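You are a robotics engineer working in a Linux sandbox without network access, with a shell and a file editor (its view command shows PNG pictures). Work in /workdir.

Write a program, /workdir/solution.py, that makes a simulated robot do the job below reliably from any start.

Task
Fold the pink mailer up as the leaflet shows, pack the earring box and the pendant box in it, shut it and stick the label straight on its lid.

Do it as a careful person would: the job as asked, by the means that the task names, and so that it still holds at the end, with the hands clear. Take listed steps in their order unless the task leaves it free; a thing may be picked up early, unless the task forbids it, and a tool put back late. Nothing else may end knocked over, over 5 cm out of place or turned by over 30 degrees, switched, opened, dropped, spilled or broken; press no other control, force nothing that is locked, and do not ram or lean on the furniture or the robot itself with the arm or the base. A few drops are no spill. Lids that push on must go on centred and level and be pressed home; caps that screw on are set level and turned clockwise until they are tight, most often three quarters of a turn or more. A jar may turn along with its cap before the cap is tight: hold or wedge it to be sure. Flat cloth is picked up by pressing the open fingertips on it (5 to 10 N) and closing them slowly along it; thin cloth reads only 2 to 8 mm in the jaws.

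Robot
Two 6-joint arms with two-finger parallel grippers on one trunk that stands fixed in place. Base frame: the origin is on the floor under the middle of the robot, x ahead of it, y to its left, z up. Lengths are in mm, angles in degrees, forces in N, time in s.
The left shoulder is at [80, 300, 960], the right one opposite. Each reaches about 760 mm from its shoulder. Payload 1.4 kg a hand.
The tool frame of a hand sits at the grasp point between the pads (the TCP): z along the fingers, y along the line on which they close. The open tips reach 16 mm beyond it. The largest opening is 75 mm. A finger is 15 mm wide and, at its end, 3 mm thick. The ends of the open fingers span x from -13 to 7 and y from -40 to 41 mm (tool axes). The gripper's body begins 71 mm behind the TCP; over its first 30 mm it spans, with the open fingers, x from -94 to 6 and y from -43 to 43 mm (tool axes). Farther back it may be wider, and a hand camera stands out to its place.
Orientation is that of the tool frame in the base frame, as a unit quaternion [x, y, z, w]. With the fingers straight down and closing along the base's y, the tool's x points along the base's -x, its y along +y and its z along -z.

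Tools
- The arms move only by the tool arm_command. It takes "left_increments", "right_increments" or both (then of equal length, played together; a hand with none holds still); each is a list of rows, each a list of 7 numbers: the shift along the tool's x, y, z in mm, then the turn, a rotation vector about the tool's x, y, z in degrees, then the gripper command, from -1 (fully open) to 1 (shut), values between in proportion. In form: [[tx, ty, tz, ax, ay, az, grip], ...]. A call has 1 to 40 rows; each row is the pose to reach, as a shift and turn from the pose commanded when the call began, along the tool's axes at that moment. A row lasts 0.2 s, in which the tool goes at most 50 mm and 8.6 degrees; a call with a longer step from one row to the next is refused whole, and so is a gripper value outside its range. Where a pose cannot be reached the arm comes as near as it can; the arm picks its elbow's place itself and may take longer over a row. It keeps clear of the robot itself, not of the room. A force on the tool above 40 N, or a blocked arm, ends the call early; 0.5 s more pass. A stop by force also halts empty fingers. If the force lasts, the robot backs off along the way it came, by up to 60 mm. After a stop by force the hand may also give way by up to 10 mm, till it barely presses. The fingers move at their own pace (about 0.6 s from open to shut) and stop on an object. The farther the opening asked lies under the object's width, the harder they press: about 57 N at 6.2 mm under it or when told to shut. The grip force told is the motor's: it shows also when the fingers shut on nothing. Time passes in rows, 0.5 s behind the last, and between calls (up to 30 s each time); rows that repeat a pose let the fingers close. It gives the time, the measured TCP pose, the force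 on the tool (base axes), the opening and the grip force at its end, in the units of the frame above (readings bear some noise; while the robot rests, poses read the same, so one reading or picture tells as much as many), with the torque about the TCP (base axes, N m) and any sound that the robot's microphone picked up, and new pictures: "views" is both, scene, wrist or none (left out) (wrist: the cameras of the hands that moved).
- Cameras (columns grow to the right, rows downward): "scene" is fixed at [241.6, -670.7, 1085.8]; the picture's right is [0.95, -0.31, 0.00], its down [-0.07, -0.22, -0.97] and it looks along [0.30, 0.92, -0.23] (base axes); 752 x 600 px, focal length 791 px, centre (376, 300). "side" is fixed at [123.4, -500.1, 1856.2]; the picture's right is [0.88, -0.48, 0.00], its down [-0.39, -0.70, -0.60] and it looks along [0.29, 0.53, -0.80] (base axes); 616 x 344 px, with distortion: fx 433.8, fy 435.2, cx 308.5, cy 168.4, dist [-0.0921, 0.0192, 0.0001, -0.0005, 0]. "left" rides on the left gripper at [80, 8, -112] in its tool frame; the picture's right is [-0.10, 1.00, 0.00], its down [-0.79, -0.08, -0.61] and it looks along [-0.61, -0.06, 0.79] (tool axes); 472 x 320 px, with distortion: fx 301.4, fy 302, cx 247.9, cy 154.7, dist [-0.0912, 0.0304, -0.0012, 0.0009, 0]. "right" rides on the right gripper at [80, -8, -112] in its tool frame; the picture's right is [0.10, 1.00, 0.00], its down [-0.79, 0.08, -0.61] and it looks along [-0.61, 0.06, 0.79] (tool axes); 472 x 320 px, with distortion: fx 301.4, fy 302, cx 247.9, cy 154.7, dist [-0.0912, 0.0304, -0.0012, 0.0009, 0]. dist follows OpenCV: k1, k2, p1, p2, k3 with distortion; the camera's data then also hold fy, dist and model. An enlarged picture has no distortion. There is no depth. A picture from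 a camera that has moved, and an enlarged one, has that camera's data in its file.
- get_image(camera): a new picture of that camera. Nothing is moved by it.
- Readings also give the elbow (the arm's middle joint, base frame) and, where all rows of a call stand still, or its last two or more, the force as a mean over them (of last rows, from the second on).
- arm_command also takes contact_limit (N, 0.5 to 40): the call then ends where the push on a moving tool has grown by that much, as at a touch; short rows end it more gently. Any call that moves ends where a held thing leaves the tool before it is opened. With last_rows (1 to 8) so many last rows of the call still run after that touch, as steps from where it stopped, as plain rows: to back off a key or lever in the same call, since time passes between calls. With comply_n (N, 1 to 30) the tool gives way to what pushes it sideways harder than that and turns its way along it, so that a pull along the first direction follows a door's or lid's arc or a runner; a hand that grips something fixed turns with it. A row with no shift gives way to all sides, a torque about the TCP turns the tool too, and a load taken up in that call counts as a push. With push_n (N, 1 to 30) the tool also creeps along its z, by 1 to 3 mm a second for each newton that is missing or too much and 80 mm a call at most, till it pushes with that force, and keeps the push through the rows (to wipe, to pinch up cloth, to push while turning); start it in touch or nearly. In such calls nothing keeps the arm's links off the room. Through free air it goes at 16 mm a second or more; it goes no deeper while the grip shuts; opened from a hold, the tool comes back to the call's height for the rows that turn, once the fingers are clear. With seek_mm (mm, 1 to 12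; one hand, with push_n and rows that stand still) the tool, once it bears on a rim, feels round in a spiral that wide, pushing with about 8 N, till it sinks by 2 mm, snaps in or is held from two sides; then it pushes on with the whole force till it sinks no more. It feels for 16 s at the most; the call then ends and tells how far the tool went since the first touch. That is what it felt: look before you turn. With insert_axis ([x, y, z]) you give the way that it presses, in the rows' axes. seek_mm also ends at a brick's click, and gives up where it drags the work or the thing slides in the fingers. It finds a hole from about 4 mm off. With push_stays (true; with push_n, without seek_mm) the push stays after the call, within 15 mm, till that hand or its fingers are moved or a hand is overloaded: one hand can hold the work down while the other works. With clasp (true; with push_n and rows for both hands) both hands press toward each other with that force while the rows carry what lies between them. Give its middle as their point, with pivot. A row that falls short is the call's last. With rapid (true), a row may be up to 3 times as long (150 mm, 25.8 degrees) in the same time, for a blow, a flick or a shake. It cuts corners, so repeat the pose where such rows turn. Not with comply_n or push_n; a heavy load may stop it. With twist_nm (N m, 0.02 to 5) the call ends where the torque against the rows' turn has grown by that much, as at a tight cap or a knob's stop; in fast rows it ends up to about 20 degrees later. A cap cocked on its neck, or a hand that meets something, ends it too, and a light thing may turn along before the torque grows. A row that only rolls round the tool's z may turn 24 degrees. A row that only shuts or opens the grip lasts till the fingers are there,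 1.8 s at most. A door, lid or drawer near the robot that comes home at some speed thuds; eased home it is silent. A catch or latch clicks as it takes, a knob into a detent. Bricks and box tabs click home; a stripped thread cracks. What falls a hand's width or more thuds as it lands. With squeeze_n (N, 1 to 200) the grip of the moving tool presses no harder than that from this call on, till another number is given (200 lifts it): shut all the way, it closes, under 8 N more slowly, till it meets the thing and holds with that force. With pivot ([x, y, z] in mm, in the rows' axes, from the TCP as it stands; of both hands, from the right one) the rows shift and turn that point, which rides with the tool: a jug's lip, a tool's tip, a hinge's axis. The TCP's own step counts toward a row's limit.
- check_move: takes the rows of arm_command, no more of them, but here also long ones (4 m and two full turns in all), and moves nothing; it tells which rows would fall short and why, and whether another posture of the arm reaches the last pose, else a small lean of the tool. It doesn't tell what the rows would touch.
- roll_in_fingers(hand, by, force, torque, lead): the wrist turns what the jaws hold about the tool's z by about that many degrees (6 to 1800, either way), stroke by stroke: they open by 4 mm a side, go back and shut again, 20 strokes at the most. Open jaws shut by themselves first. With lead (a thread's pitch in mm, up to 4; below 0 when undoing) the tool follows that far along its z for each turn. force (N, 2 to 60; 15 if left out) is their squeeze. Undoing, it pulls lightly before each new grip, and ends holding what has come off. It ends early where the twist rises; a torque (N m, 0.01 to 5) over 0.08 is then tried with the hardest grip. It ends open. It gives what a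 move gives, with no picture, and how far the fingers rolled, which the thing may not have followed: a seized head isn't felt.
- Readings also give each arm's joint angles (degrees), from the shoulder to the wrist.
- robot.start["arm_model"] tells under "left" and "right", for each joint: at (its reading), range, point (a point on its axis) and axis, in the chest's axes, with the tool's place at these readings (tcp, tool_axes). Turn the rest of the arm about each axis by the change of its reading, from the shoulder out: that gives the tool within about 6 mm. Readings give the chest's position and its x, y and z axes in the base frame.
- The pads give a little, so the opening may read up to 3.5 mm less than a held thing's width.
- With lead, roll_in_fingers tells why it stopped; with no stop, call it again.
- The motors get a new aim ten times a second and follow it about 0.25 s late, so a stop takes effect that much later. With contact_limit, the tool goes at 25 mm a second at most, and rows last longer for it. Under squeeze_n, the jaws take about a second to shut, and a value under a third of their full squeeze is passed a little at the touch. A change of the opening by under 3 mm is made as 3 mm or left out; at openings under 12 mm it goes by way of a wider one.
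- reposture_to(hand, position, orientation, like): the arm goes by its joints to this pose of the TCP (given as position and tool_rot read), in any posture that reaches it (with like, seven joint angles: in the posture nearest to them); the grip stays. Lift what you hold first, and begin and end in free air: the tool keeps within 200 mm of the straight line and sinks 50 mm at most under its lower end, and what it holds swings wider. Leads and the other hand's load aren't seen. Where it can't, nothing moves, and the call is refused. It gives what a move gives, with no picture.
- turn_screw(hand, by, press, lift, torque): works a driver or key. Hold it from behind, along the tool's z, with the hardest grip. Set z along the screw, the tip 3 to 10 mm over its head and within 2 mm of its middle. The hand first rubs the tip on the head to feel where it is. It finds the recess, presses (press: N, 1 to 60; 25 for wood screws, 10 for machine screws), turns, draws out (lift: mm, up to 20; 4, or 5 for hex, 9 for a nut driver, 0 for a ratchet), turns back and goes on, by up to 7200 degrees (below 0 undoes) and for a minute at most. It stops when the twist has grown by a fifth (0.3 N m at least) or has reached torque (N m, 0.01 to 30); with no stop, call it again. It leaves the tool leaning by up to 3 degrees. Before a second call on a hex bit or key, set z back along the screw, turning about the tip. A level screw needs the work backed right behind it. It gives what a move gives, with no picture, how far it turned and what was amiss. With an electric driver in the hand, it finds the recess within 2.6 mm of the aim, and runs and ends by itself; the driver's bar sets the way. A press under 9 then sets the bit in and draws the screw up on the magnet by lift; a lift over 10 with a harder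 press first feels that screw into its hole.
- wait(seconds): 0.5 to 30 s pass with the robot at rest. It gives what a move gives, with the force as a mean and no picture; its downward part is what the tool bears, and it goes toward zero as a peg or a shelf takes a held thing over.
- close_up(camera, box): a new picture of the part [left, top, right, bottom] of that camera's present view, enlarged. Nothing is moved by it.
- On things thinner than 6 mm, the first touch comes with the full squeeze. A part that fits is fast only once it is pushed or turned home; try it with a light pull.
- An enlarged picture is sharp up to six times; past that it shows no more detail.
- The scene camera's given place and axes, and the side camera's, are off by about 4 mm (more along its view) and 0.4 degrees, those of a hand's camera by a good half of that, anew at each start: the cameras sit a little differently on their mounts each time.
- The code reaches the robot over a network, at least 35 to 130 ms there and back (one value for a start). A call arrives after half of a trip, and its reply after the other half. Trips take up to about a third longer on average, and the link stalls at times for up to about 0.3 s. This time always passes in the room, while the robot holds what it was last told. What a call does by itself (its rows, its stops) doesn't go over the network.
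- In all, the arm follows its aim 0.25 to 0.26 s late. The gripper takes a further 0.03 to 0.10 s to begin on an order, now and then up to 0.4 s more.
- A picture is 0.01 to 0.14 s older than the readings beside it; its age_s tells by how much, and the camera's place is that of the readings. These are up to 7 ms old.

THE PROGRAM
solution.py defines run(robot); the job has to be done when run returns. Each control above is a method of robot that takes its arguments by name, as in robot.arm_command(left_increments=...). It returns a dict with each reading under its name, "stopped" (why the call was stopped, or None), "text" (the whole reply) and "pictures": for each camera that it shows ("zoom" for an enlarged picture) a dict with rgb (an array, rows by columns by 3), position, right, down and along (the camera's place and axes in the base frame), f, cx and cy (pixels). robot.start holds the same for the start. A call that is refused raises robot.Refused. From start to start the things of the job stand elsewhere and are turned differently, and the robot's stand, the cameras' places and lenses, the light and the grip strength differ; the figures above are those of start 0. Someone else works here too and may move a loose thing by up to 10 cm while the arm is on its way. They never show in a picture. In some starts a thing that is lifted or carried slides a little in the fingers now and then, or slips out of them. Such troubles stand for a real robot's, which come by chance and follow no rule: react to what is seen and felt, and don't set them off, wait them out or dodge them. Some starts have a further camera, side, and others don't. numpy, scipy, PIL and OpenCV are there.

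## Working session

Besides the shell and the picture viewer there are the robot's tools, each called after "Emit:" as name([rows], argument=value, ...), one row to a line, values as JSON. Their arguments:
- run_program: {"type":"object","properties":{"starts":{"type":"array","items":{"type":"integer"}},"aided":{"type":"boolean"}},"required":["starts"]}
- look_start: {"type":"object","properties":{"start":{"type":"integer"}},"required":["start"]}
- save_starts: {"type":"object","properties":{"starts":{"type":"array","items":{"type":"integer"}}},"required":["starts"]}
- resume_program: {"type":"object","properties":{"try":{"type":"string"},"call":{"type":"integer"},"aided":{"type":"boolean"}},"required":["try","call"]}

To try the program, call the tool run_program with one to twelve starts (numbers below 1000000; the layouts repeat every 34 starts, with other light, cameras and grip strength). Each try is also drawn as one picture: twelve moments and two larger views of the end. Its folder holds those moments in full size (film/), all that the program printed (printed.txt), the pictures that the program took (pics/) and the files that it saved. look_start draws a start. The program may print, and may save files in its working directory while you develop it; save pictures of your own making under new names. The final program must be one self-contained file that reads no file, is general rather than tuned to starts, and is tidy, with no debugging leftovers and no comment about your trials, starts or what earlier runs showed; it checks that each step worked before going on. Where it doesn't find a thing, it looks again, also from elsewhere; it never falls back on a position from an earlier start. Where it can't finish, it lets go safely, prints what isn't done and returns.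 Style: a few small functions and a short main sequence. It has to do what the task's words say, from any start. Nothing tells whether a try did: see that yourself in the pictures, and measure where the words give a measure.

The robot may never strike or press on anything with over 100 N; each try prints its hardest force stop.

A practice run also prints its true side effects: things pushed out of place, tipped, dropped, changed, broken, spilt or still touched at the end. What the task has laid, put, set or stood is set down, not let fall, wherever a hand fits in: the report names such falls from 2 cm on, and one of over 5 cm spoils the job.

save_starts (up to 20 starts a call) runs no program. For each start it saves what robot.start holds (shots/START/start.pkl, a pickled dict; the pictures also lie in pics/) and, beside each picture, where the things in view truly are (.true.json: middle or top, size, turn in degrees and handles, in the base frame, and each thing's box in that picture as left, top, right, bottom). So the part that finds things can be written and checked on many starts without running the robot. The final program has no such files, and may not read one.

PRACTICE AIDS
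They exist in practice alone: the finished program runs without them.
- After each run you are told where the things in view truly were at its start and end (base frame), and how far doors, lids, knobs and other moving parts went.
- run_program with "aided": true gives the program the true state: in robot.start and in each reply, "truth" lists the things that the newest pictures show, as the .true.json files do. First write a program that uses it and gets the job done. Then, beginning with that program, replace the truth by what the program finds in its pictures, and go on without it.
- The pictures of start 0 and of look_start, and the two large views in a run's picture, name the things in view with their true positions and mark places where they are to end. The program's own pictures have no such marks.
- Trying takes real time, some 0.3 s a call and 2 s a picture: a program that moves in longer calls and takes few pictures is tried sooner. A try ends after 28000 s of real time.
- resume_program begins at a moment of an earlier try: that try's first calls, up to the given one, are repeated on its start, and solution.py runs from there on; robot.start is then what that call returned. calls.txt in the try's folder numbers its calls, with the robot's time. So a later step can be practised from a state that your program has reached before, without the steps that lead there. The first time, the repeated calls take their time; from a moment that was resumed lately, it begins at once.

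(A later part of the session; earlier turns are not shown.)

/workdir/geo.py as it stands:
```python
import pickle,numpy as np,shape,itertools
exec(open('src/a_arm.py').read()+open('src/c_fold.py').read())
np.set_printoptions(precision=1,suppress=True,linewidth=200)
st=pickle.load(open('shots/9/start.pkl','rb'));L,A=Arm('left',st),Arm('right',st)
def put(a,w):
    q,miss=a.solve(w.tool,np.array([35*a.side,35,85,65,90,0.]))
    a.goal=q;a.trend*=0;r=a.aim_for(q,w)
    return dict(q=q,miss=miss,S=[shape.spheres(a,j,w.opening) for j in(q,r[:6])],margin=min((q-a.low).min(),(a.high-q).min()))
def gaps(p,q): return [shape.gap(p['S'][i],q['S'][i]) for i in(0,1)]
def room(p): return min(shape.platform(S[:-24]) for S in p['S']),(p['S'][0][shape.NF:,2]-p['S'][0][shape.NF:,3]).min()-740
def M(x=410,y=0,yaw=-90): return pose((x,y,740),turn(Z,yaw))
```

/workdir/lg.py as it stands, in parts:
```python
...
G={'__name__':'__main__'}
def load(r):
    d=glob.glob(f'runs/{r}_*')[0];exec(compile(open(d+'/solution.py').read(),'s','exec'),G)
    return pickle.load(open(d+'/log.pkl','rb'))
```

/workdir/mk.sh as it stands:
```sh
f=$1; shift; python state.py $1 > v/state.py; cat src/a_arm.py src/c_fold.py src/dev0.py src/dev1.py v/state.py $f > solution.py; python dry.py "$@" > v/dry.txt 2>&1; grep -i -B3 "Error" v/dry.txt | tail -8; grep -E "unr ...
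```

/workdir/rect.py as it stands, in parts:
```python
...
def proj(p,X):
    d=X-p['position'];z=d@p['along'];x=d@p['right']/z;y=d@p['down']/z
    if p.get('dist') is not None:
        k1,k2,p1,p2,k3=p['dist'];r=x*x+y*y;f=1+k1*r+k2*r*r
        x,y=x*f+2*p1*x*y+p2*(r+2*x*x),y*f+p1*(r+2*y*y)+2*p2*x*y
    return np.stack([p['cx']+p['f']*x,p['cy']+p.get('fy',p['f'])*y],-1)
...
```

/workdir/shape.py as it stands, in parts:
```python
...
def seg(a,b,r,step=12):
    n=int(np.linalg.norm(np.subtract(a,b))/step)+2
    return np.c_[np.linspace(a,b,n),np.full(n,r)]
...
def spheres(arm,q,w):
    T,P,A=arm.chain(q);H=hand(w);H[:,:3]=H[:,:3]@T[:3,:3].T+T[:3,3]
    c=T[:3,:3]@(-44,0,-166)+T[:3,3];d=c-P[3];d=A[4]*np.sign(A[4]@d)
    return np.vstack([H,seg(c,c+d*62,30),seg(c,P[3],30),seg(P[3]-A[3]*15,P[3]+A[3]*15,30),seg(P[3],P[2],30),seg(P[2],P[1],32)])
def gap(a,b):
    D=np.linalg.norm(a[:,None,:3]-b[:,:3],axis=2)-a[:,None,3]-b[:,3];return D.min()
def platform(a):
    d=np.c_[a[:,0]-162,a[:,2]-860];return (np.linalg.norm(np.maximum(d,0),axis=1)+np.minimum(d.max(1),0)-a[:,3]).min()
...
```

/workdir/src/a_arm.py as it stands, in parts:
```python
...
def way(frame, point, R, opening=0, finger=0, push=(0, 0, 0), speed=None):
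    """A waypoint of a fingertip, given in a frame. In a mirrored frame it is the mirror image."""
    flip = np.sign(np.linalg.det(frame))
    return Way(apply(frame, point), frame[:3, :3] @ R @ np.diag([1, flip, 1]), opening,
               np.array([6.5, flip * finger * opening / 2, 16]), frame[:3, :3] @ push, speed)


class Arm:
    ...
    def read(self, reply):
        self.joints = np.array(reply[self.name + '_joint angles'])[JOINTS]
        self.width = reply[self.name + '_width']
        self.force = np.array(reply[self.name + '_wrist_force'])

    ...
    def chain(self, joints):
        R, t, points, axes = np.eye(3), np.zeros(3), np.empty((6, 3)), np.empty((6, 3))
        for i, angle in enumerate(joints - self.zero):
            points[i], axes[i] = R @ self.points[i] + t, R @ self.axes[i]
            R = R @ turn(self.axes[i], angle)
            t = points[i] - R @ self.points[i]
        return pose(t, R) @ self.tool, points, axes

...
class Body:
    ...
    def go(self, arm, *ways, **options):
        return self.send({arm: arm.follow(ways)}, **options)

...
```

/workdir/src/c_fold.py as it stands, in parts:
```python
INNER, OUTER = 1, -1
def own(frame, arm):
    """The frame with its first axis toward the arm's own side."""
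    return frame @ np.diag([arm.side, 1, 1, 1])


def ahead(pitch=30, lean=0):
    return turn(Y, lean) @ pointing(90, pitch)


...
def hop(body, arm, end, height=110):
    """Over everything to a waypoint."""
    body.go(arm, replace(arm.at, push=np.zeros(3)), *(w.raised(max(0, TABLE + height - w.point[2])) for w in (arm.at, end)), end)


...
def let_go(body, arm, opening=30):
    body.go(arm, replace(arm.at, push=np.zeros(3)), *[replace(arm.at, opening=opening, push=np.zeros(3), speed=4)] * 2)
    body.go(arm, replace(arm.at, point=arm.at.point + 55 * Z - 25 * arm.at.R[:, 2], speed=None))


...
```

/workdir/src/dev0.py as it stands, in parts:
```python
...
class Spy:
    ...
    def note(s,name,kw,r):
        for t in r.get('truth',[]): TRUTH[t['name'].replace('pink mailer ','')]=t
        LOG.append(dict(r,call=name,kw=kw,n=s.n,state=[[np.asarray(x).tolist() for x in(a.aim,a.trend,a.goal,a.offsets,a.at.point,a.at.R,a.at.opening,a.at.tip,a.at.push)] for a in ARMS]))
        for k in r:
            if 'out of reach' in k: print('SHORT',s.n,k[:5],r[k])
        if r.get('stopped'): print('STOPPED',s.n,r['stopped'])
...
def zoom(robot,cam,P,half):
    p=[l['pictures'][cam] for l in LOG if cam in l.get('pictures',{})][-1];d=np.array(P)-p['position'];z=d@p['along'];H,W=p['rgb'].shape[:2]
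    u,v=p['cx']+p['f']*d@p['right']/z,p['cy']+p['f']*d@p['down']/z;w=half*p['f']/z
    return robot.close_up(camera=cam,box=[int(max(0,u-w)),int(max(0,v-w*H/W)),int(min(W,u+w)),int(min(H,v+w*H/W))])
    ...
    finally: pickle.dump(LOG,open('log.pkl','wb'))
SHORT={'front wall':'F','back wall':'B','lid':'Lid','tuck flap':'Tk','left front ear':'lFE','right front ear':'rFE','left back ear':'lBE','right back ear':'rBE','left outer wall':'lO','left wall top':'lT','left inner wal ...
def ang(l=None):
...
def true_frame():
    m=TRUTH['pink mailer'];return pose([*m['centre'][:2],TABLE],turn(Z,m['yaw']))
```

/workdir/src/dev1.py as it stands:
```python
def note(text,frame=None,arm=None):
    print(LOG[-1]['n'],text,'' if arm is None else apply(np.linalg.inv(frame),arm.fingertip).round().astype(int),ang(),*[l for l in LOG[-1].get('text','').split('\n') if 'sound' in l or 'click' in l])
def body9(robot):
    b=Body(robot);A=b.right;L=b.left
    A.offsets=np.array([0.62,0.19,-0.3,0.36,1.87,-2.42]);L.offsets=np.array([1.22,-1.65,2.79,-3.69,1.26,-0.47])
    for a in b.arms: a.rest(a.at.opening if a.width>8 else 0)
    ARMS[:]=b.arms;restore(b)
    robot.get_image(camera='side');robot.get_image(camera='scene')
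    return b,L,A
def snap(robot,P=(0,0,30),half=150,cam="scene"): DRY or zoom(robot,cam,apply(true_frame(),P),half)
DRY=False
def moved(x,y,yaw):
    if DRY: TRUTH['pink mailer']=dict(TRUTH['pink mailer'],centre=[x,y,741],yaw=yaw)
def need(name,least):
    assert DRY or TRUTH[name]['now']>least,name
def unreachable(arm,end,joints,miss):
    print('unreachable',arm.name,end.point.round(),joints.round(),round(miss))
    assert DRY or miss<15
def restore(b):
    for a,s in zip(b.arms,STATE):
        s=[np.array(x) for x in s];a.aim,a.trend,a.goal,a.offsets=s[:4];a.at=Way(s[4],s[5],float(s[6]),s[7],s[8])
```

View /workdir/runs/039_start9/pics/137_zoom.png

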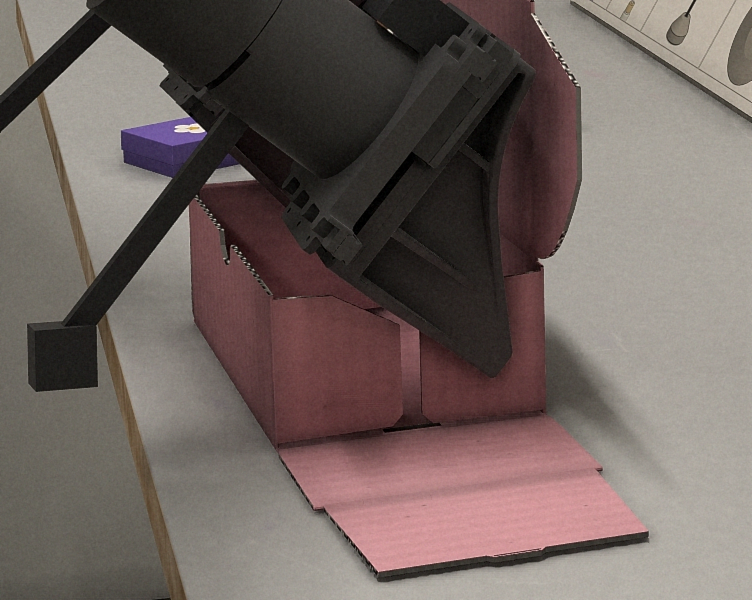

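```bash
cd /workdir && ls runs/039_start9 runs/039_start9/film; cat last.sh mont.py rect.py cal0.py cal1.py lg.py state.py
```

```text
runs/039_start9:
calls.txt
film
film.png
log.pkl
pics
printed.txt
solution.py

runs/039_start9/film:
00_109s.png
01_123s.png
02_131s.png
03_148s.png
04_159s.png
05_179s.png
06_191s.png
07_214s.png
08_231s.png
09_259s.png
10_273s.png
11_294s.png
R=$(ls -d /workdir/runs/* | tail -1); date +%T; echo $R; head -c -1900 $R/printed.txt
import sys,cv2,numpy as np
def mont(files,out,cols=3,w=None,labels=None):
    ims=[cv2.imread(f) if isinstance(f,str) else f for f in files]
    if w: ims=[cv2.resize(i,(w,int(i.shape[0]*w/i.shape[1])),interpolation=cv2.INTER_AREA if w<i.shape[1] else cv2.INTER_CUBIC) for i in ims]
    H=max(i.shape[0] for i in ims);W=max(i.shape[1] for i in ims)
    rows=(len(ims)+cols-1)//cols
    M=np.zeros((rows*H,cols*W,3),np.uint8)
    for k,i in enumerate(ims):
        i=i.copy()
        lab=labels[k] if labels else (files[k][-34:] if isinstance(files[k],str) else str(k))
        cv2.putText(i,lab,(4,14),0,0.45,(0,0,0),3);cv2.putText(i,lab,(4,14),0,0.45,(0,255,255),1)
        M[k//cols*H:k//cols*H+i.shape[0],k%cols*W:k%cols*W+i.shape[1]]=i
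    cv2.imwrite(out,M)
if __name__=='__main__':
    mont(sys.argv[4:],sys.argv[1],int(sys.argv[2]),int(sys.argv[3]) or None)
import pickle,numpy as np,cv2
def proj(p,X):
    d=X-p['position'];z=d@p['along'];x=d@p['right']/z;y=d@p['down']/z
    if p.get('dist') is not None:
        k1,k2,p1,p2,k3=p['dist'];r=x*x+y*y;f=1+k1*r+k2*r*r
        x,y=x*f+2*p1*x*y+p2*(r+2*x*x),y*f+p1*(r+2*y*y)+2*p2*x*y
    return np.stack([p['cx']+p['f']*x,p['cy']+p.get('fy',p['f'])*y],-1)
def rect(p,c,yaw,ur=(-215,215),vr=(-125,275),s=3,z=741.6):
    a=np.radians(yaw);u=np.array([np.cos(a),np.sin(a),0]);v=np.array([-np.sin(a),np.cos(a),0])
    U,V=np.meshgrid(np.arange(ur[0],ur[1],1/s),np.arange(vr[1],vr[0],-1/s))
    X=np.array([c[0],c[1],z])+U[...,None]*u+V[...,None]*v
    m=proj(p,X).astype(np.float32)
    return cv2.remap(np.ascontiguousarray(p['rgb'][...,::-1]),m[...,0],m[...,1],cv2.INTER_CUBIC)
if __name__=='__main__':
    L=pickle.load(open('runs/004_start9/log.pkl','rb'))
    Z=[l['pictures']['zoom'] for l in L if 'zoom' in l.get('pictures',{})]
    print({k:v for k,v in Z[1].items() if k!='rgb'})
    im=rect(Z[1],(398,17),-76)
    for u in range(-200,201,50):
        cv2.line(im,((u+215)*3,0),((u+215)*3,10),(0,0,0));cv2.putText(im,str(u),((u+215)*3,22),0,.4,(0,0,0))
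    cv2.imwrite('v/a.jpg',im)
import pickle,numpy as np,cv2,sys
from scipy.spatial.transform import Rotation as Rot
from scipy.optimize import least_squares
from scipy import ndimage as ndi
from rect import proj,rect
np.set_printoptions(precision=2,suppress=True,linewidth=200)
half=[(0,-99),(7,-102),(10,-108.2),(78.4,-108.2),(100,-107),(125.5,-92),(125.5,-57),(121,-52),(143.5,-51.8),(143.5,-48.8),(201.5,-46),(201.5,46),(143.5,48.8),(143.5,51.8),(121,52),(125.5,57),(125.5,92),(100,107),(78.4,108),(72.5,110),(84,113.5),(96,121),(108,134),(122.6,154.5),(122.6,187.5),(73,204),(73,209),(68.8,209),(68.8,243),(66,253),(59,260),(49,263),(0,263)]
OUT=np.array(half+[(-u,v) for u,v in half[-2:0:-1]])
S=2;O=np.array([-400,-300])
m=np.zeros((800*S,800*S),np.uint8);cv2.fillPoly(m,[np.round((OUT-O)*S*16).astype(np.int32)],1,shift=4)
SD=(ndi.distance_transform_edt(1-m)-ndi.distance_transform_edt(m))/S; SD=ndi.gaussian_filter(SD,1)+.25
def rays(p,uv):
    K=np.array([[p['f'],0,p['cx']],[0,p.get('fy',p['f']),p['cy']],[0,0,1]])
    n=cv2.undistortPoints(uv.reshape(-1,1,2).astype(float),K,p.get('dist')).reshape(-1,2)
    return np.c_[n,np.ones(len(n))]
def fit(p,c,yaw,grip):
    im=cv2.GaussianBlur(p['rgb'].astype(np.float32),(0,0),.8)
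    pk=im[...,0]-im[...,1]
    M=((pk>25)&(im[...,2]>im[...,1]-5)&(im[...,0]>im[...,2]+10)).astype(np.uint8)
    cs=[k for k in cv2.findContours(M,cv2.RETR_EXTERNAL,cv2.CHAIN_APPROX_NONE)[0] if cv2.contourArea(k)>800]
    pts=np.vstack(cs)[:,0];H,W=M.shape
    ok=(pts[:,0]>1)&(pts[:,1]>1)&(pts[:,0]<W-2)&(pts[:,1]<H-2)&~grip[pts[:,1],pts[:,0]]
    pts=pts[ok];g=np.stack([cv2.Sobel(pk,-1,1,0),cv2.Sobel(pk,-1,0,1)],-1)[pts[:,1],pts[:,0]];g/=np.linalg.norm(g,axis=1)[:,None]+1e-6
    r=rays(p,pts-.5*g)
    R0=np.array([p['right'],p['down'],p['along']]).T;Rm=Rot.from_euler('z',yaw,degrees=True).as_matrix()
    def f(x):
        R=Rot.from_rotvec(x[3:],degrees=True).as_matrix()@R0;o=p['position']+x[:3];d=r@R.T
        X=o+d*((741.6-o[2])/d[:,2])[:,None];q=((X-[*c,0])@Rm)[:,:2]
        return np.r_[ndi.map_coordinates(SD,((q-O)*S).T[::-1],order=1,mode='nearest'),x[:3]/15,x[3:]/5]
    x=np.zeros(6)
    for sc in (10,3,.7): s=least_squares(f,x,loss='cauchy',f_scale=sc,diff_step=None);x=s.x
    R=Rot.from_rotvec(x[3:],degrees=True).as_matrix()@R0
    return x,np.median(abs(s.fun)),dict(p,position=p['position']+x[:3],right=R[:,0],down=R[:,1],along=R[:,2]),s.jac.T@s.jac
if __name__=='__main__':
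    L=pickle.load(open(sys.argv[1]+'/log.pkl','rb'));t=[t for t in L[0]['truth'] if t['name']=='pink mailer'][0];c=t['centre'][:2];yaw=t['yaw']
    out=[];ims=[]
    for h in('left','right'):
        E=[l for l in L[1:] if h in l.get('pictures',{})]
        grip=ndi.binary_dilation(np.max([l['pictures'][h]['rgb'][...,0] for l in E],0)<125,iterations=4)
        for l in E:
            x,e,p,I=fit(l['pictures'][h],c,yaw,grip)
            if len(sys.argv)>2: print(h,x,round(e,2))
            out.append((h,l,p,e,I))
            q=dict(p,rgb=np.where(grip[...,None],0,p['rgb']));i=rect(q,c,yaw).astype(np.float16);i[i.min(-1)<15]=np.nan;ims.append(i)
    pickle.dump((L[0]['arm_model'],c,yaw,out),open(sys.argv[1]+'/fit.pkl','wb'))
    if len(sys.argv)>2:
        im=np.concatenate([np.nan_to_num(np.nanmedian(np.array([i[a:a+100] for i in ims],np.float32),0)) for a in range(0,1200,100)]).astype(np.uint8)
        for u,v in OUT: cv2.circle(im,(int((u+215)*3),int((275-v)*3)),2,(255,0,0),-1)
        cv2.imwrite('v/a.jpg',im)
import pickle,numpy as np,sys
from scipy.spatial.transform import Rotation as Rot
from scipy.optimize import least_squares
np.set_printoptions(precision=2,suppress=True,linewidth=200)
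J=[0,1,3,4,5,6]
class Kin:
    def __init__(s,m,chest):
        s.at=np.array(m['at'])[J];s.pt=np.array(m['point'])[J]+chest;s.ax=np.array(m['axis'])[J];s.ax/=np.linalg.norm(s.ax,axis=1)[:,None]
        s.T=np.eye(4);s.T[:3,:3]=Rot.from_matrix(np.array(m['tool_axes']).T).as_matrix();s.T[:3,3]=np.array(m['tcp'])+chest;s.range=np.array(m['range'])[J]
    def fk(s,q,full=False):
        Rs=Rot.from_rotvec(s.ax*np.radians(q-s.at)[:,None]).as_matrix();R=np.eye(3);t=np.zeros(3);P=[];A=[]
        for i in range(6):
            P.append(R@s.pt[i]+t);A.append(R@s.ax[i]);t=t+R@(s.pt[i]-Rs[i]@s.pt[i]);R=R@Rs[i]
        T=np.eye(4);T[:3,:3]=R;T[:3,3]=t;T=T@s.T
        return (T,np.array(P),np.array(A)) if full else T
    def ik(s,T,q):
        for i in range(20):
            F,P,A=s.fk(q,1);Jm=np.c_[np.cross(A,F[:3,3]-P),A*200].T
            e=np.r_[T[:3,3]-F[:3,3],200*Rot.from_matrix(T[:3,:3]@F[:3,:3].T).as_rotvec()]
            q=q+np.degrees(np.linalg.solve(Jm.T@Jm+10*np.eye(6),Jm.T@e))
        return q
    def grav(s,q):
        T,P,A=s.fk(q,1)
        C=[P[1],(P[1]+P[2])/2,(P[2]+P[3])/2,P[4],P[5],T[:3,:3]@[-44,0,-90]+T[:3,3]];M=[.1,1.47,.98,.47,.4,.6]
        return np.array([sum(A[i]@np.cross((C[j]-P[i])/1000,[0,0,-9.8*M[j]]) for j in range(i,6)) for i in range(6)])
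if __name__=='__main__':
  for run in sys.argv[1:]:
    am,c,yaw,out=pickle.load(open(run+'/fit.pkl','rb'))
    for h in('left','right'):
        E=[o for o in out if o[0]==h];K=Kin(am[h],np.array(E[0][1]['chest position']))
        D=[]
        for _,l,p,e,I in E:
            q=np.array(l[h+'_joint angles'])[J];Tr=np.eye(4);Tr[:3,:3]=Rot.from_quat(l[h+'_tool_rot']).as_matrix();Tr[:3,3]=l[h+'_position']
            F=K.fk(q);qc=K.ik(l['cmd'][h],q)
            p0=l['pictures'][h];C0=np.eye(4);C0[:3,:3]=np.array([p0['right'],p0['down'],p0['along']]).T;C0[:3,3]=p0['position']
            C=np.eye(4);C[:3,:3]=np.array([p['right'],p['down'],p['along']]).T;C[:3,3]=p['position']
            if h=='left' and len(D)<12 and len(sys.argv)==2: print(F[:3,3]-Tr[:3,3],q-qc,K.grav(q)[1:4])
            cov=np.linalg.inv(I)*10+np.diag([.5]*3+[.1]*3)**2
            D.append((q,np.linalg.inv(F)@C0,C,np.linalg.cholesky(np.linalg.inv(cov)).T,K.grav(q),q-qc,F))
        for name,use in (('off',[0]),('off+mount',[0,1]),('off+mount+flex',[0,1,2]),('off+mount+flex+lash',[0,1,2,3]),('o+m+f+gravlash',[0,1,2,4]),('all',[0,1,2,3,4])):
            def f(x,show=False):
                X=np.zeros((5,6));X[use]=x.reshape(-1,6);r=[];tip=[]
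                M=np.eye(4);M[:3,:3]=Rot.from_rotvec(X[1,3:]*.1,degrees=True).as_matrix();M[:3,3]=X[1,:3]
                for q,mt,C,W,g,dq,F in D:
                    Tt=K.fk(q+X[0]+X[2]*g+X[3]*np.tanh(dq*5)+X[4]*np.tanh(g*20));Cp=Tt@mt@M
                    e=np.r_[Cp[:3,3]-C[:3,3],Rot.from_matrix(Cp[:3,:3]@C[:3,:3].T).as_rotvec(degrees=True)];r.append(W@e)
                    tip.append(np.r_[(Cp@[0,-20,240,1]-C@[0,-20,240,1])[:3],e[3:]])
                if show: print(h,name,'rms',np.sqrt(np.mean(np.square(tip),0)),*X[use])
                return np.r_[np.concatenate(r),x/3]
            s=least_squares(f,np.zeros(6*len(use)),loss='soft_l1');f(s.x,1)
import pickle,glob,sys,numpy as np
G={'__name__':'__main__'}
def load(r):
    d=glob.glob(f'runs/{r}_*')[0];exec(compile(open(d+'/solution.py').read(),'s','exec'),G)
    return pickle.load(open(d+'/log.pkl','rb'))
import sys,pickle,glob
s=[]
if ':' in sys.argv[1]:
    r,k=sys.argv[1].split(':');s=pickle.load(open(glob.glob(f'runs/{r}_*/log.pkl')[0],'rb'));s=[l for l in s if l['n']==int(k)][0].get('state',[])
print('STATE=',s,';CALL0=',sys.argv[1].split(':')[1] if ':' in sys.argv[1] else 0)
```

```bash
cd /workdir && python - <<'E'
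from lg import *
L=load('039')
for l in L:
    if 97<=l['n']<=103 and 'left_width' in l:
        print(l['n'],l['left_width'],l['left_grip_force'],[round((1-r[6])*37.5) for r in l['kw']['left_increments']],l['text'][-200:].replace('\n','|') if l['n']>101 else '')
print([t for t in L[-1]['truth'] if 'left' in t['name'] and 'wall' in t['name']])
print([t for t in L[-2]['truth'] if 'left inner' in t['name']])
E
python mont.py v/a.jpg 2 700 runs/039_start9/film/11*
```

```text
97 24.8 0.0 [4, 8, 12, 17, 21, 25] 
98 49.4 0.2 [29, 33, 38, 42, 46, 50] 
99 49.6 0.1 [50, 50, 50, 50, 50] 
100 43.7 0.2 [48, 47, 46, 44] 
101 28.4 1.0 [40, 36, 32, 28] 
102 14.3 10.8 [20, 13] ow a turn about the tool's z of: [20.0, -80.0]|the left forearm leant on something, up to 11 N|chest position: [-0.3, 0.0, 960.0]|chest axes: [[1.0, 0.0, 0.0004], [0.0, 1.0, 0.0], [-0.0004, 0.0, 1.0]]
103 12.5 53.1 [0, 0, 0, 0, 0, 0, 0, 0] t_elbow: [180.1, -197.1, 1185.0]|left joints allow a turn about the tool's z of: [30.0, -80.0]|chest position: [-0.3, 0.0, 960.0]|chest axes: [[1.0, 0.0, 0.0004], [0.0, 1.0, 0.0], [-0.0004, 0.0, 1.0]]
[{'name': 'pink mailer left wall top', 'centre': [381.0, 75.0, 799.0], 'moves': 'turns', 'axis': [1.0, 0.07, 0.0], 'pivot': [381.0, 77.0, 799.0], 'now': 91.8, 'shut_open': [90.0, 0.0]}, {'name': 'pink mailer left inner wall', 'centre': [382.0, 66.0, 771.0], 'handles': [[382.0, 60.0, 751.0]], 'moves': 'turns', 'axis': [1.0, 0.07, 0.0], 'pivot': [381.0, 72.0, 799.0], 'now': 73.9, 'shut_open': [90.0, 0.0]}, {'name': 'pink mailer left outer wall', 'centre': [381.0, 77.0, 770.0], 'moves': 'turns', 'axis': [1.0, 0.07, 0.0], 'pivot': [381.0, 77.0, 741.0], 'now': 90.2, 'shut_open': [90.0, 0.0]}]
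[{'name': 'pink mailer left inner wall', 'centre': [382.0, 66.0, 771.0], 'handles': [[382.0, 60.0, 751.0]], 'moves': 'turns', 'axis': [1.0, 0.07, 0.0], 'pivot': [381.0, 72.0, 799.0], 'now': 73.9, 'shut_open': [90.0, 0.0]}]
```

View /workdir/runs/039_start9/film.png

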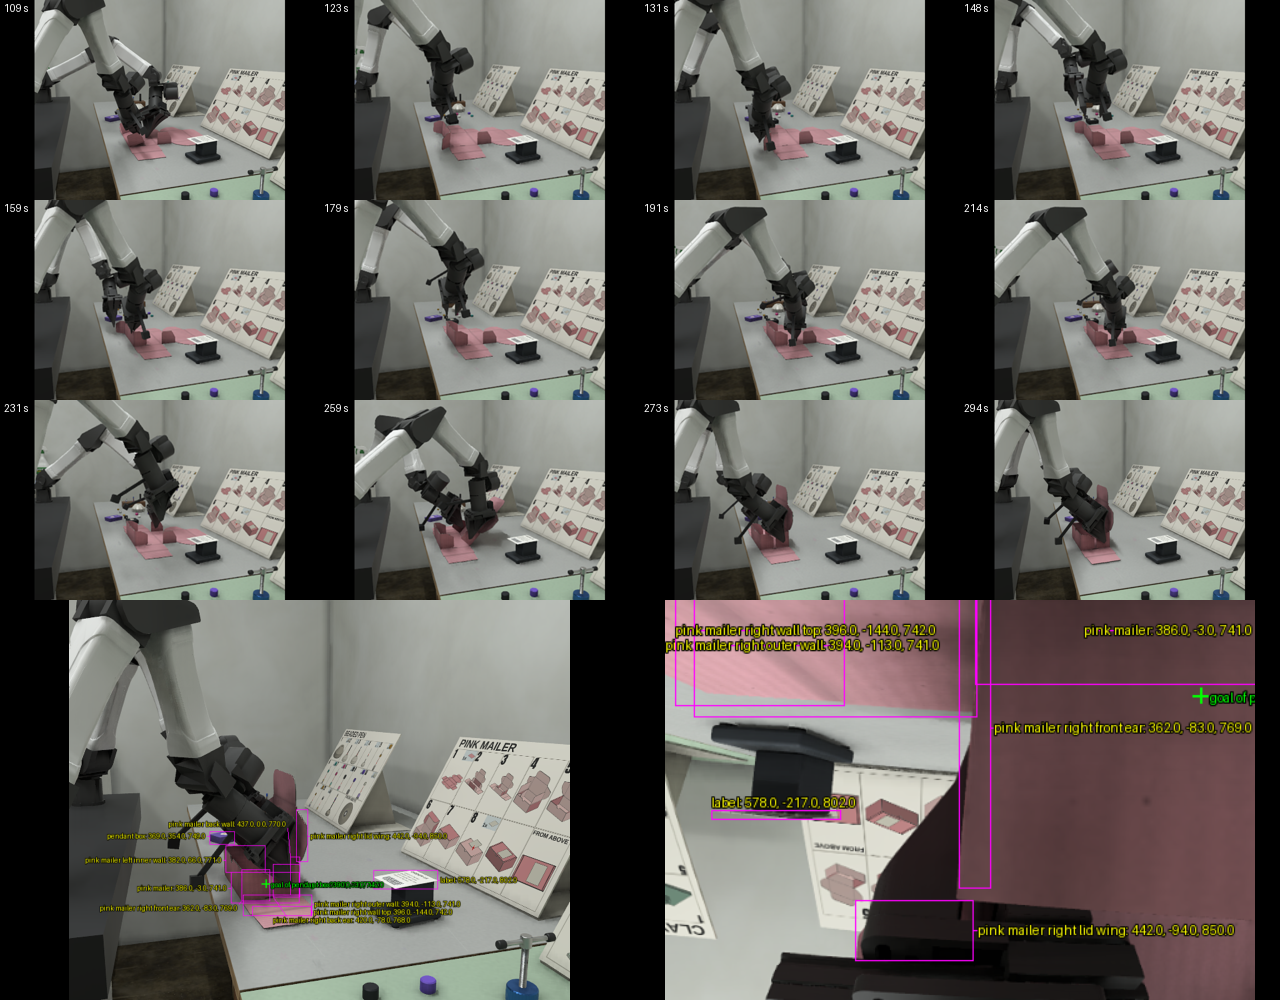

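```bash
cd /workdir && python - <<'E'
from lg import *
import shape
L=load('039')
np.set_printoptions(precision=1,suppress=True,linewidth=200)
arms=[G['Arm'](h,L[0]) for h in('left','right')]
arms[1].offsets=np.array([0.62,0.19,-0.3,0.36,1.87,-2.42]);arms[0].offsets=np.array([1.22,-1.65,2.79,-3.69,1.26,-0.47])
for l in L:
    t=[x for x in l.get('text','').split('\n') if 'leant' in x]
    if t or l['n'] in(100,101,103):
        print(l['n'],t,[k for k in l if 'leant' in k])
        for a in arms: a.read(l)
        S=[shape.spheres(a,a.joints+a.offsets,a.width) for a in arms]
        print(shape.gap(*S),[shape.platform(s[:-24]) for s in S],arms[0].joints,arms[0].chain(arms[0].joints+arms[0].offsets)[1][2:].round(), S[0][np.argmin(S[0][:-40,0]-S[0][:-40,3])])
print([l for l in L if l['n']==102][0]['text'])
E
grep -l leant runs/*/printed.txt runs/*/calls.txt; python - <<'E'
import pickle,glob
for f in sorted(glob.glob('/workdir/runs/*/log.pkl')):
    try: L=pickle.load(open(f,'rb'))
    except: continue
    t=[(l.get('n'),x) for l in L for x in l.get('text','').split('\n') if 'leant' in x]
    if t: print(f[14:24],t[:4])
E
```

```text
100 [] []
60.20621090816165 [np.float64(54.026860552198144), np.float64(83.24055951902642)] [ 40.5  24.1 130.   -8.4 110.6  42.7] [[ 150.  220. 1204.]
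 [ 267.  115. 1007.]
 [ 324.   65.  971.]
 [ 324.   82.  921.]] [ 235.3  143.6 1060.5   30. ]
101 ['the left forearm leant on something, up to 8 N'] ['the left forearm leant on something, up to 8 N']
62.49893510924123 [np.float64(56.61625887881888), np.float64(83.89830052349191)] [ 42.7  28.3 124.7  -2.  117.1  40.9] [[ 160.  204. 1196.]
 [ 275.   92. 1002.]
 [ 328.   42.  959.]
 [ 327.   66.  912.]] [ 243.9  122.9 1054.7   30. ]
102 ['the left forearm leant on something, up to 11 N'] ['the left forearm leant on something, up to 11 N']
67.93184695055233 [np.float64(57.017399055455655), np.float64(84.20727574968828)] [ 42.3  28.1 126.1  -3.9 117.7  40. ] [[ 160.  205. 1196.]
 [ 273.   97.  999.]
 [ 326.   47.  957.]
 [ 326.   71.  910.]] [ 242.3  126.8 1052.7   30. ]
103 [] []
69.29793408582672 [np.float64(56.867076569755085), np.float64(84.84868721012265)] [ 42.1  27.8 126.7  -4.6 117.5  40. ] [[ 159.  206. 1197.]
 [ 272.  100.  999.]
 [ 326.   49.  958.]
 [ 325.   73.  910.]] [ 241.5  128.8 1052.7   30. ]
time_s: 291.8
left_position: [385.3, 75.1, 778.3]
left_tool_rot: [-0.043, 0.94, 0.011, 0.339]
left_wrist_force: [-3.7, 1.0, 11.6]
left_torque: [-0.17, -0.03, 0.04]
left_width: 14.3
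left_grip_force: 10.8
left_joint angles: [42.3, 28.1, 0.0, 126.1, -3.9, 117.7, 40.0]
left_elbow: [167.0, 203.0, 1193.1]
right_position: [411.6, -76.1, 769.9]
right_tool_rot: [0.012, 0.909, 0.021, 0.416]
right_wrist_force: [-2.1, -2.4, 10.0]
right_torque: [0.4, -0.19, 0.02]
right_width: 1.2
right_grip_force: 47.1
right_joint angles: [40.5, 31.6, 0.0, 132.0, -25.8, 118.0, 31.1]
right_elbow: [180.1, -197.1, 1185.0]
left joints allow a turn about the tool's z of: [20.0, -80.0]
the left forearm leant on something, up to 11 N
chest position: [-0.3, 0.0, 960.0]
chest axes: [[1.0, 0.0, 0.0004], [0.0, 1.0, 0.0], [-0.0004, 0.0, 1.0]]
008_start9 [(22, 'the right forearm leant on something, up to 9 N'), (23, 'the right forearm leant on something, up to 4 N'), (26, 'the right forearm leant on something, up to 6 N'), (27, 'the right forearm leant on something, up to 7 N')]
039_start9 [(101, 'the left forearm leant on something, up to 8 N'), (102, 'the left forearm leant on something, up to 11 N')]
```

```bash
cd /workdir && cat > e11.py <<'E'
def main(robot):
    b,L,A=body9(robot)
    zoom(robot,'side',(330,0,950),200);zoom(robot,'scene',(330,0,950),200)
E
sh mk.sh e11.py 039:102
```

```text
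  File "solution.py", line 372, in zoom
    p=[l['pictures'][cam] for l in LOG if cam in l.get('pictures',{})][-1];d=np.array(P)-p['position'];z=d@p['along'];H,W=p['rgb'].shape[:2]
      ~~~~~~~~~~~~~~~~~~~~~~~~~~~~~~~~~~~~~~~~~~~~~~~~~~~~~~~~~~~~~~~~^^^^
IndexError: list index out of range
```

Emit:
resume_program(try="039_start9", call=102, aided=true)

```text
start 9: the program ran to its end; ended at 292 s after 4 calls; force stops 0; side effects: mailer right back ear is still touched; mailer left side is still touched; mailer left inner is still touched; picture: runs/040_start9/film.png
truly, at the start (base frame, mm): pink mailer middle [398.0, 17.0, 741.0], turned -76.0 degrees; earring box middle [448.0, 272.0, 749.0], turned 8.0 degrees; pink mailer inside top [402.0, 18.0, 742.0], turned -76.0 degrees; pendant box middle [369.0, 354.0, 749.0], turned 118.0 degrees; label middle [578.0, -217.0, 802.0], turned -81.0 degrees; black clay slug middle [435.0, -420.0, 747.0], turned -90.0 degrees; white clay slug middle [435.0, -485.0, 747.0], turned -90.0 degrees; pink mailer left inner wall middle [355.0, 183.0, 741.0], turned to -0.0 degrees (shut 90.0, open 0.0); pink mailer left front ear middle [297.0, 95.0, 741.0], turned to -0.0 degrees (shut 90.0, open 0.0); pink mailer left wall top middle [363.0, 154.0, 741.0], turned to -0.0 degrees (shut 90.0, open 0.0); pink mailer left outer wall middle [370.0, 124.0, 741.0], turned to -0.0 degrees (shut 90.0, open 0.0); purple clay slug middle [505.0, -425.0, 747.0], turned -90.0 degrees; pink clay slug middle [505.0, -490.0, 747.0], turned -90.0 degrees; pink mailer left back ear middle [449.0, 134.0, 741.0], turned to 0.0 degrees (shut 90.0, open 0.0); pink mailer front wall middle [321.0, -3.0, 741.0],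 turned to 0.0 degrees (shut 90.0, open 0.0); daisy clay bead middle [435.0, 370.0, 748.0], turned -90.0 degrees
truly, at the end (base frame, mm): pink mailer middle [386.0, -3.0, 741.0], turned -86.0 degrees; earring box middle [448.0, 272.0, 749.0], turned 8.0 degrees; pink mailer inside top [390.0, -3.0, 742.0], turned -86.0 degrees; pendant box middle [369.0, 354.0, 749.0], turned 118.0 degrees; label middle [578.0, -217.0, 802.0], turned -81.0 degrees; pink mailer right back ear middle [420.0, -78.0, 768.0], turned to 93.1 degrees (shut 90.0, open 0.0); pink mailer left wall top middle [381.0, 75.0, 799.0], turned to 98.7 degrees (shut 90.0, open 0.0); pink mailer left inner wall middle [382.0, 64.0, 771.0], turned to 64.6 degrees (shut 90.0, open 0.0); pink mailer left outer wall middle [381.0, 77.0, 770.0], turned to 90.2 degrees (shut 90.0, open 0.0); pink mailer left front ear middle [352.0, 73.0, 769.0], turned to 91.0 degrees (shut 90.0, open 0.0); pink mailer left back ear middle [409.0, 76.0, 768.0], turned to 91.5 degrees (shut 90.0, open 0.0); pink mailer right outer wall middle [394.0, -113.0, 741.0], turned to 0.8 degrees (shut 90.0, open 0.0); pink mailer right front ear middle [362.0, -83.0, 769.0], turned to 90.9 degrees (shut 90.0, open 0.0); pink mailer right wall top middle [396.0, -144.0, 742.0], turned to 0.0 degrees (shut 90.0, open 0.0); pink mailer back wall middle [437.0, 0.0, 770.0], turned to 90.9 degrees (shut 90.0, open 0.0); pink mailer right lid wing middle [442.0, -94.0, 850.0], turned to 0.1 degrees (shut 90.0, open 0.0)
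truly, parts that move: pink mailer left inner wall turns from 90 (shut) to 0 (open) degrees: -0 at the start, -0 to 64.6 on the way, 64.6 at the end; pink mailer left front ear turns from 90 (shut) to 0 (open) degrees: -0 at the start, -43.7 to 172.1 on the way, 91 at the end; pink mailer left wall top turns from 90 (shut) to 0 (open) degrees: -0 at the start, -0 to 98.7 on the way, 98.7 at the end; pink mailer left outer wall turns from 90 (shut) to 0 (open) degrees: -0 at the start, -0.3 to 90.5 on the way, 90.2 at the end; pink mailer left back ear turns from 90 (shut) to 0 (open) degrees: 0 at the start, 0 to 172 on the way, 91.5 at the end; pink mailer front wall turns from 90 (shut) to 0 (open) degrees: 0 at the start, 0 to 95.7 on the way, 88.9 at the end; pink mailer back wall turns from 90 (shut) to 0 (open) degrees: 0 at the start, -0.2 to 91.1 on the way, 90.9 at the end; pink mailer right front ear turns from 90 (shut) to 0 (open) degrees: -43.7 at the start, -43.7 to 172.1 on the way, 90.9 at the end
```

```bash
cd /workdir && cat > ov.py <<'E'
from lg import *;from rect import proj;import shape,cv2
L=load(sys.argv[1]);ims=[];r=L[0]
for l in L:
    if 'left_width' in l: r=l
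    if 'zoom' not in l.get('pictures',{}): continue
    p=l['pictures']['zoom'];im=(255*(p['rgb'][...,::-1]/255)**.6).astype(np.uint8).copy()
    for h,o in(('right',[0.62,0.19,-0.3,0.36,1.87,-2.42]),('left',[1.22,-1.65,2.79,-3.69,1.26,-0.47])):
        a=G['Arm'](h,L[0]);a.read(r);S=shape.spheres(a,a.joints+o,a.width)
        for s,u in zip(S[::4],proj(p,S[::4,:3])):
            z=(s[:3]-p['position'])@p['along']
            if z>50 and abs(u).max()<3000 and s[3]>20: cv2.circle(im,tuple(u.astype(int)),int(s[3]*p['f']/z),(0,255,0) if h=='right' else (0,0,255))
    ims.append(cv2.resize(im,(im.shape[1]*450//im.shape[0],450)))
cv2.imwrite('v/a.jpg',np.hstack(ims))
E
python ov.py 040
```

```text
(no output)
```

View /workdir/v/a.jpg

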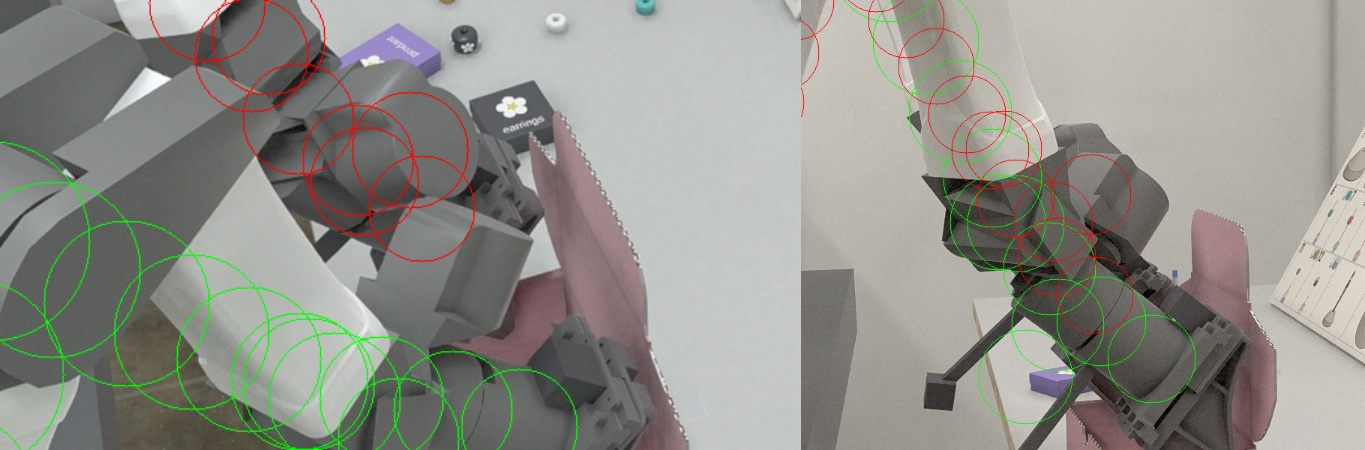

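```bash
cd /workdir && python - <<'E'
s=open('shape.py').read()
s=s.replace("d=c-P[3];d=A[4]*np.sign(A[4]@d)","d=A[4]*np.sign(A[4]@(P[4]-c))").replace("seg(c,c+d*62,30),seg(c,P[3],30)","seg(c,c+d*85,33),seg(c+d*60,P[3],30)")
open('shape.py','w').write(s)
from geo import *
T,P,Ax=L.chain(L.joints);print((P-T[:3,3])@T[:3,:3],Ax@T[:3,:3],sep='\n')
E
sed -i 's/S\[::4/S[::2/g' ov.py; python ov.py 040
```

```text
[[ 217.2  108.2  103.1]
 [ 198.6  100.5   62.2]
 [ 186.2   95.8 -201.5]
 [ -44.     0.2 -240.3]
 [ -80.4  -15.1 -166.3]
 [ -44.     0.  -131. ]]
[[ 0.  -0.   1. ]
 [-0.4  0.9  0. ]
 [-0.4  0.9  0. ]
 [-0.4  0.9  0. ]
 [-0.9 -0.4  0. ]
 [-0.  -0.  -1. ]]
```

View /workdir/v/a.jpg

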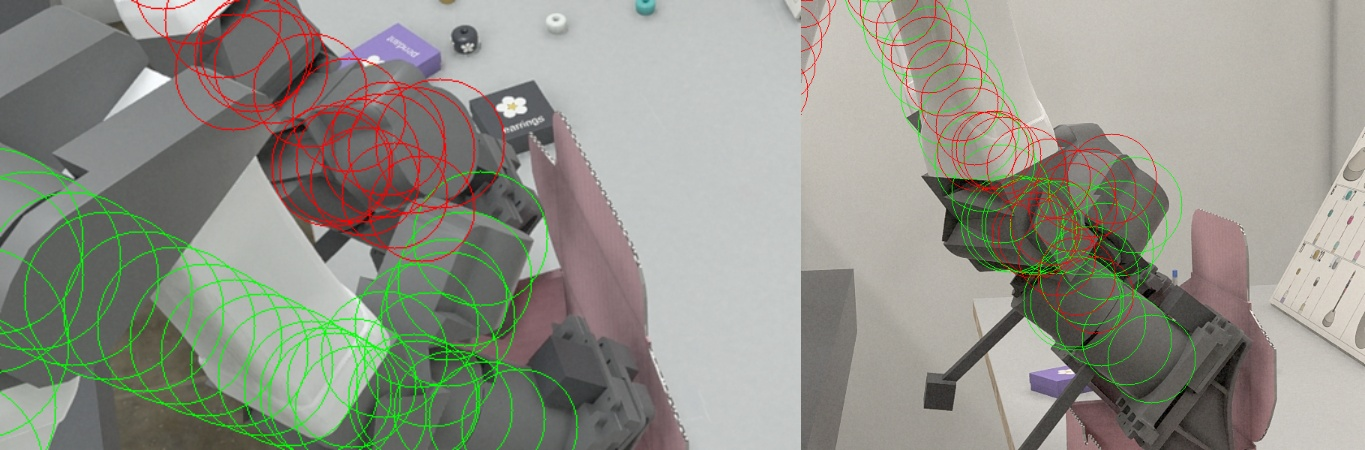

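```bash
cd /workdir && sed -i 's/seg(c,c+d\*85,33)/seg(c,c+d*76,33)/' shape.py && sed -i "s/            if 'out of reach' in k: print('SHORT',s.n,k\[:5\],r\[k\])/&\n            if 'leant' in k or 'sound' in k or 'heard' in k: print('!!',s.n,k,r[k])/" src/dev0.py && cat > e11.py <<'E'
def main(robot):
    b,L,A=body9(robot);S=lambda a:own(true_frame(),a)
    let_go(b,A);hop(b,A,way(S(A),(215,0,100),ahead(40,22)))
    f=S(L)
    def at(u,z,o,v=0): return way(f,(u,v,z),ahead(40),o,OUTER,speed=4)
    note('a',f,L)
    b.go(L,at(83,27,20),at(83,12,22),at(83,12,22));note('b %.1f'%L.width,f,L)
    for o in(16,12,8,0,0):
        b.go(L,*[at(81.5,12,o)]*2);note('c %.1f %.1f'%(L.width,b.reply['left_grip_force']),f,L)
    snap(robot)
    b.go(L,*[at(90,12,22)]*4);note('d %.1f'%L.width,f,L)
    let_go(b,L);note('e');snap(robot)
E
sh mk.sh e11.py 039:102; sh mk.sh e9.py 9; sh mk.sh e11.py 039:102 >/dev/null
```

```text
  File "solution.py", line 418, in main
    b.go(L,*[at(81.5,12,o)]*2);note('c %.1f %.1f'%(L.width,b.reply['left_grip_force']),f,L)
                                                           ^^^^^^^
AttributeError: 'Body' object has no attribute 'reply'
TIGHT r:main427/lift/pry arms 15 armsCmd 23
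TIGHT l:main437/roll_side arms -1 armsCmd 12
```

Emit:
resume_program(try="039_start9", call=102, aided=true)

```text
start 9: the program ran to its end; ended at 316 s after 16 calls; force stops 0; side effects: none; picture: runs/041_start9/film.png
truly, at the start (base frame, mm): pink mailer middle [398.0, 17.0, 741.0], turned -76.0 degrees; earring box middle [448.0, 272.0, 749.0], turned 8.0 degrees; pink mailer inside top [402.0, 18.0, 742.0], turned -76.0 degrees; pendant box middle [369.0, 354.0, 749.0], turned 118.0 degrees; label middle [578.0, -217.0, 802.0], turned -81.0 degrees; black clay slug middle [435.0, -420.0, 747.0], turned -90.0 degrees; white clay slug middle [435.0, -485.0, 747.0], turned -90.0 degrees; pink mailer left inner wall middle [355.0, 183.0, 741.0], turned to -0.0 degrees (shut 90.0, open 0.0); pink mailer left front ear middle [297.0, 95.0, 741.0], turned to -0.0 degrees (shut 90.0, open 0.0); pink mailer left wall top middle [363.0, 154.0, 741.0], turned to -0.0 degrees (shut 90.0, open 0.0); pink mailer left outer wall middle [370.0, 124.0, 741.0], turned to -0.0 degrees (shut 90.0, open 0.0); purple clay slug middle [505.0, -425.0, 747.0], turned -90.0 degrees; pink clay slug middle [505.0, -490.0, 747.0], turned -90.0 degrees; pink mailer left back ear middle [449.0, 134.0, 741.0], turned to 0.0 degrees (shut 90.0, open 0.0); pink mailer front wall middle [321.0, -3.0, 741.0], turned to 0.0 degrees (shut 90.0, open 0.0); daisy clay bead middle [435.0, 370.0, 748.0], turned -90.0 degrees
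truly, at the end (base frame, mm): pink mailer middle [386.0, -5.0, 741.0], turned -86.0 degrees; earring box middle [448.0, 272.0, 749.0], turned 8.0 degrees; pendant box middle [369.0, 354.0, 749.0], turned 118.0 degrees; label middle [578.0, -217.0, 802.0], turned -81.0 degrees; pink mailer left wall top middle [380.0, 74.0, 800.0], turned to 77.6 degrees (shut 90.0, open 0.0); pink mailer left inner wall middle [380.0, 71.0, 772.0], turned to 101.6 degrees (shut 90.0, open 0.0); pink mailer left front ear middle [351.0, 71.0, 769.0], turned to 89.4 degrees (shut 90.0, open 0.0); pink mailer left outer wall middle [380.0, 76.0, 770.0], turned to 89.6 degrees (shut 90.0, open 0.0); pink mailer left lid wing middle [446.0, 93.0, 849.0], turned to 0.3 degrees (shut 90.0, open 0.0); pink mailer left back ear middle [413.0, 76.0, 771.0], turned to 89.5 degrees (shut 90.0, open 0.0); pink mailer front wall middle [334.0, -9.0, 770.0], turned to 88.9 degrees (shut 90.0, open 0.0); pink mailer lid middle [452.0, 0.0, 848.0], turned to -0.6 degrees (shut 90.0, open 0.0); pink mailer right inner wall middle [398.0, -177.0, 741.0], turned to 0.0 degrees (shut 90.0, open 0.0); pink mailer back wall middle [441.0, -1.0, 770.0], turned to 81.9 degrees (shut 90.0, open 0.0); pink mailer right wall top middle [395.0, -146.0, 741.0], turned to 0.0 degrees (shut 90.0, open 0.0); pink mailer right lid wing middle [459.0, -94.0, 849.0], turned to 0.1 degrees (shut 90.0, open 0.0)
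truly, parts that move: pink mailer left inner wall turns from 90 (shut) to 0 (open) degrees: -0 at the start, -0 to 102.7 on the way, 101.6 at the end; pink mailer left front ear turns from 90 (shut) to 0 (open) degrees: -0 at the start, -0 to 91 on the way, 89.4 at the end; pink mailer left wall top turns from 90 (shut) to 0 (open) degrees: -0 at the start, -0 to 98.7 on the way, 77.6 at the end; pink mailer left outer wall turns from 90 (shut) to 0 (open) degrees: -0 at the start, -0 to 90.3 on the way, 89.6 at the end; pink mailer left back ear turns from 90 (shut) to 0 (open) degrees: 0 at the start, 0 to 89.5 on the way, 89.5 at the end; pink mailer front wall turns from 90 (shut) to 0 (open) degrees: 0 at the start, 0 to 88.9 on the way, 88.9 at the end; pink mailer right back ear turns from 90 (shut) to 0 (open) degrees: 93.1 at the start, 93.1 to 93.2 on the way, 93.2 at the end; pink mailer right outer wall turns from 90 (shut) to 0 (open) degrees: 0.8 at the start, 0 to 0.8 on the way, 0 at the end
!! 102 the left forearm leant on something, up to 11 N 
107 a [69  5 27] M388,-4,741,-86,0 F89 B85 lFE91 rBE93 lO90 lT98 lI66
108 b 20.3 [83  2 13] M387,-3,741,-86,0 F89 B83 lFE89 rFE91 lO89 lT90 lI74
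109 c 14.0 1.7 [81  4 14] M388,-7,741,-86,0 F89 B82 lFE89 lO89 lT82 lI89
110 c 11.4 1.8 [79  4 14] M388,-9,741,-86,0 F89 B82 lFE90 lO90 lT76 lI98
111 c 6.8 1.3 [78  3 13] M387,-10,741,-86,0 F89 B82 lFE90 lO90 lT77 lI103
112 c 5.8 39.3 [78  3 13] M386,-6,741,-86,0 F89 B82 lFE90 lO90 lT78 lI102
113 c 5.8 38.7 [78  3 13] M386,-6,741,-86,0 F89 B82 lFE90 lO90 lT78 lI102
115 d 22.4 [88  0 12] M386,-5,741,-86,0 F89 B82 lFE89 lBE90 lO90 lT78 lI102
117 e  M386,-5,741,-86,0 F89 B82 lFE89 lBE90 lO90 lT78 lI102
```

```bash
cd /workdir && python - <<'E'
from lg import *
L=load('041')
base=set(L[5])
for l in L:
    print(l['n'],{k:l[k] for k in set(l)-base if k not in('arm_model',)})
E
python mont.py v/a.jpg 2 650 runs/041_start9/pics/*zoom.png
```

```text
102 {'the left forearm leant on something, up to 11 N': '', "left joints allow a turn about the tool's z of": [20.0, -80.0]}
103 {'taken': ''}
104 {'taken': ''}
105 {'left_mean force': [-3.14, 1.07, 9.87], 'right_mean force': [-1.68, -2.34, 1.84]}
106 {}
107 {}
108 {"left joints allow a turn about the tool's z of": [170.0, -70.0]}
109 {"left joints allow a turn about the tool's z of": [160.0, -70.0]}
110 {"left joints allow a turn about the tool's z of": [160.0, -80.0]}
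111 {"left joints allow a turn about the tool's z of": [160.0, -80.0]}
112 {"left joints allow a turn about the tool's z of": [160.0, -80.0]}
113 {'right_mean force': [-0.23, 0.46, 2.15], 'left_mean force': [2.18, -3.18, 0.25], "left joints allow a turn about the tool's z of": [160.0, -80.0]}
114 {'3.12 times; it has an f, cx and cy of its own': ''}
115 {'right_mean force': [-0.19, 0.63, 2.21], 'left_mean force': [-2.28, 2.58, 1.28], "left joints allow a turn about the tool's z of": [170.0, -70.0]}
116 {'right_mean force': [0.01, 0.46, 2.25], 'left_mean force': [-1.51, 2.37, 1.31], "left joints allow a turn about the tool's z of": [170.0, -70.0]}
117 {"left joints allow a turn about the tool's z of": [170.0, -70.0]}
118 {'3.13 times; it has an f, cx and cy of its own': ''}
```

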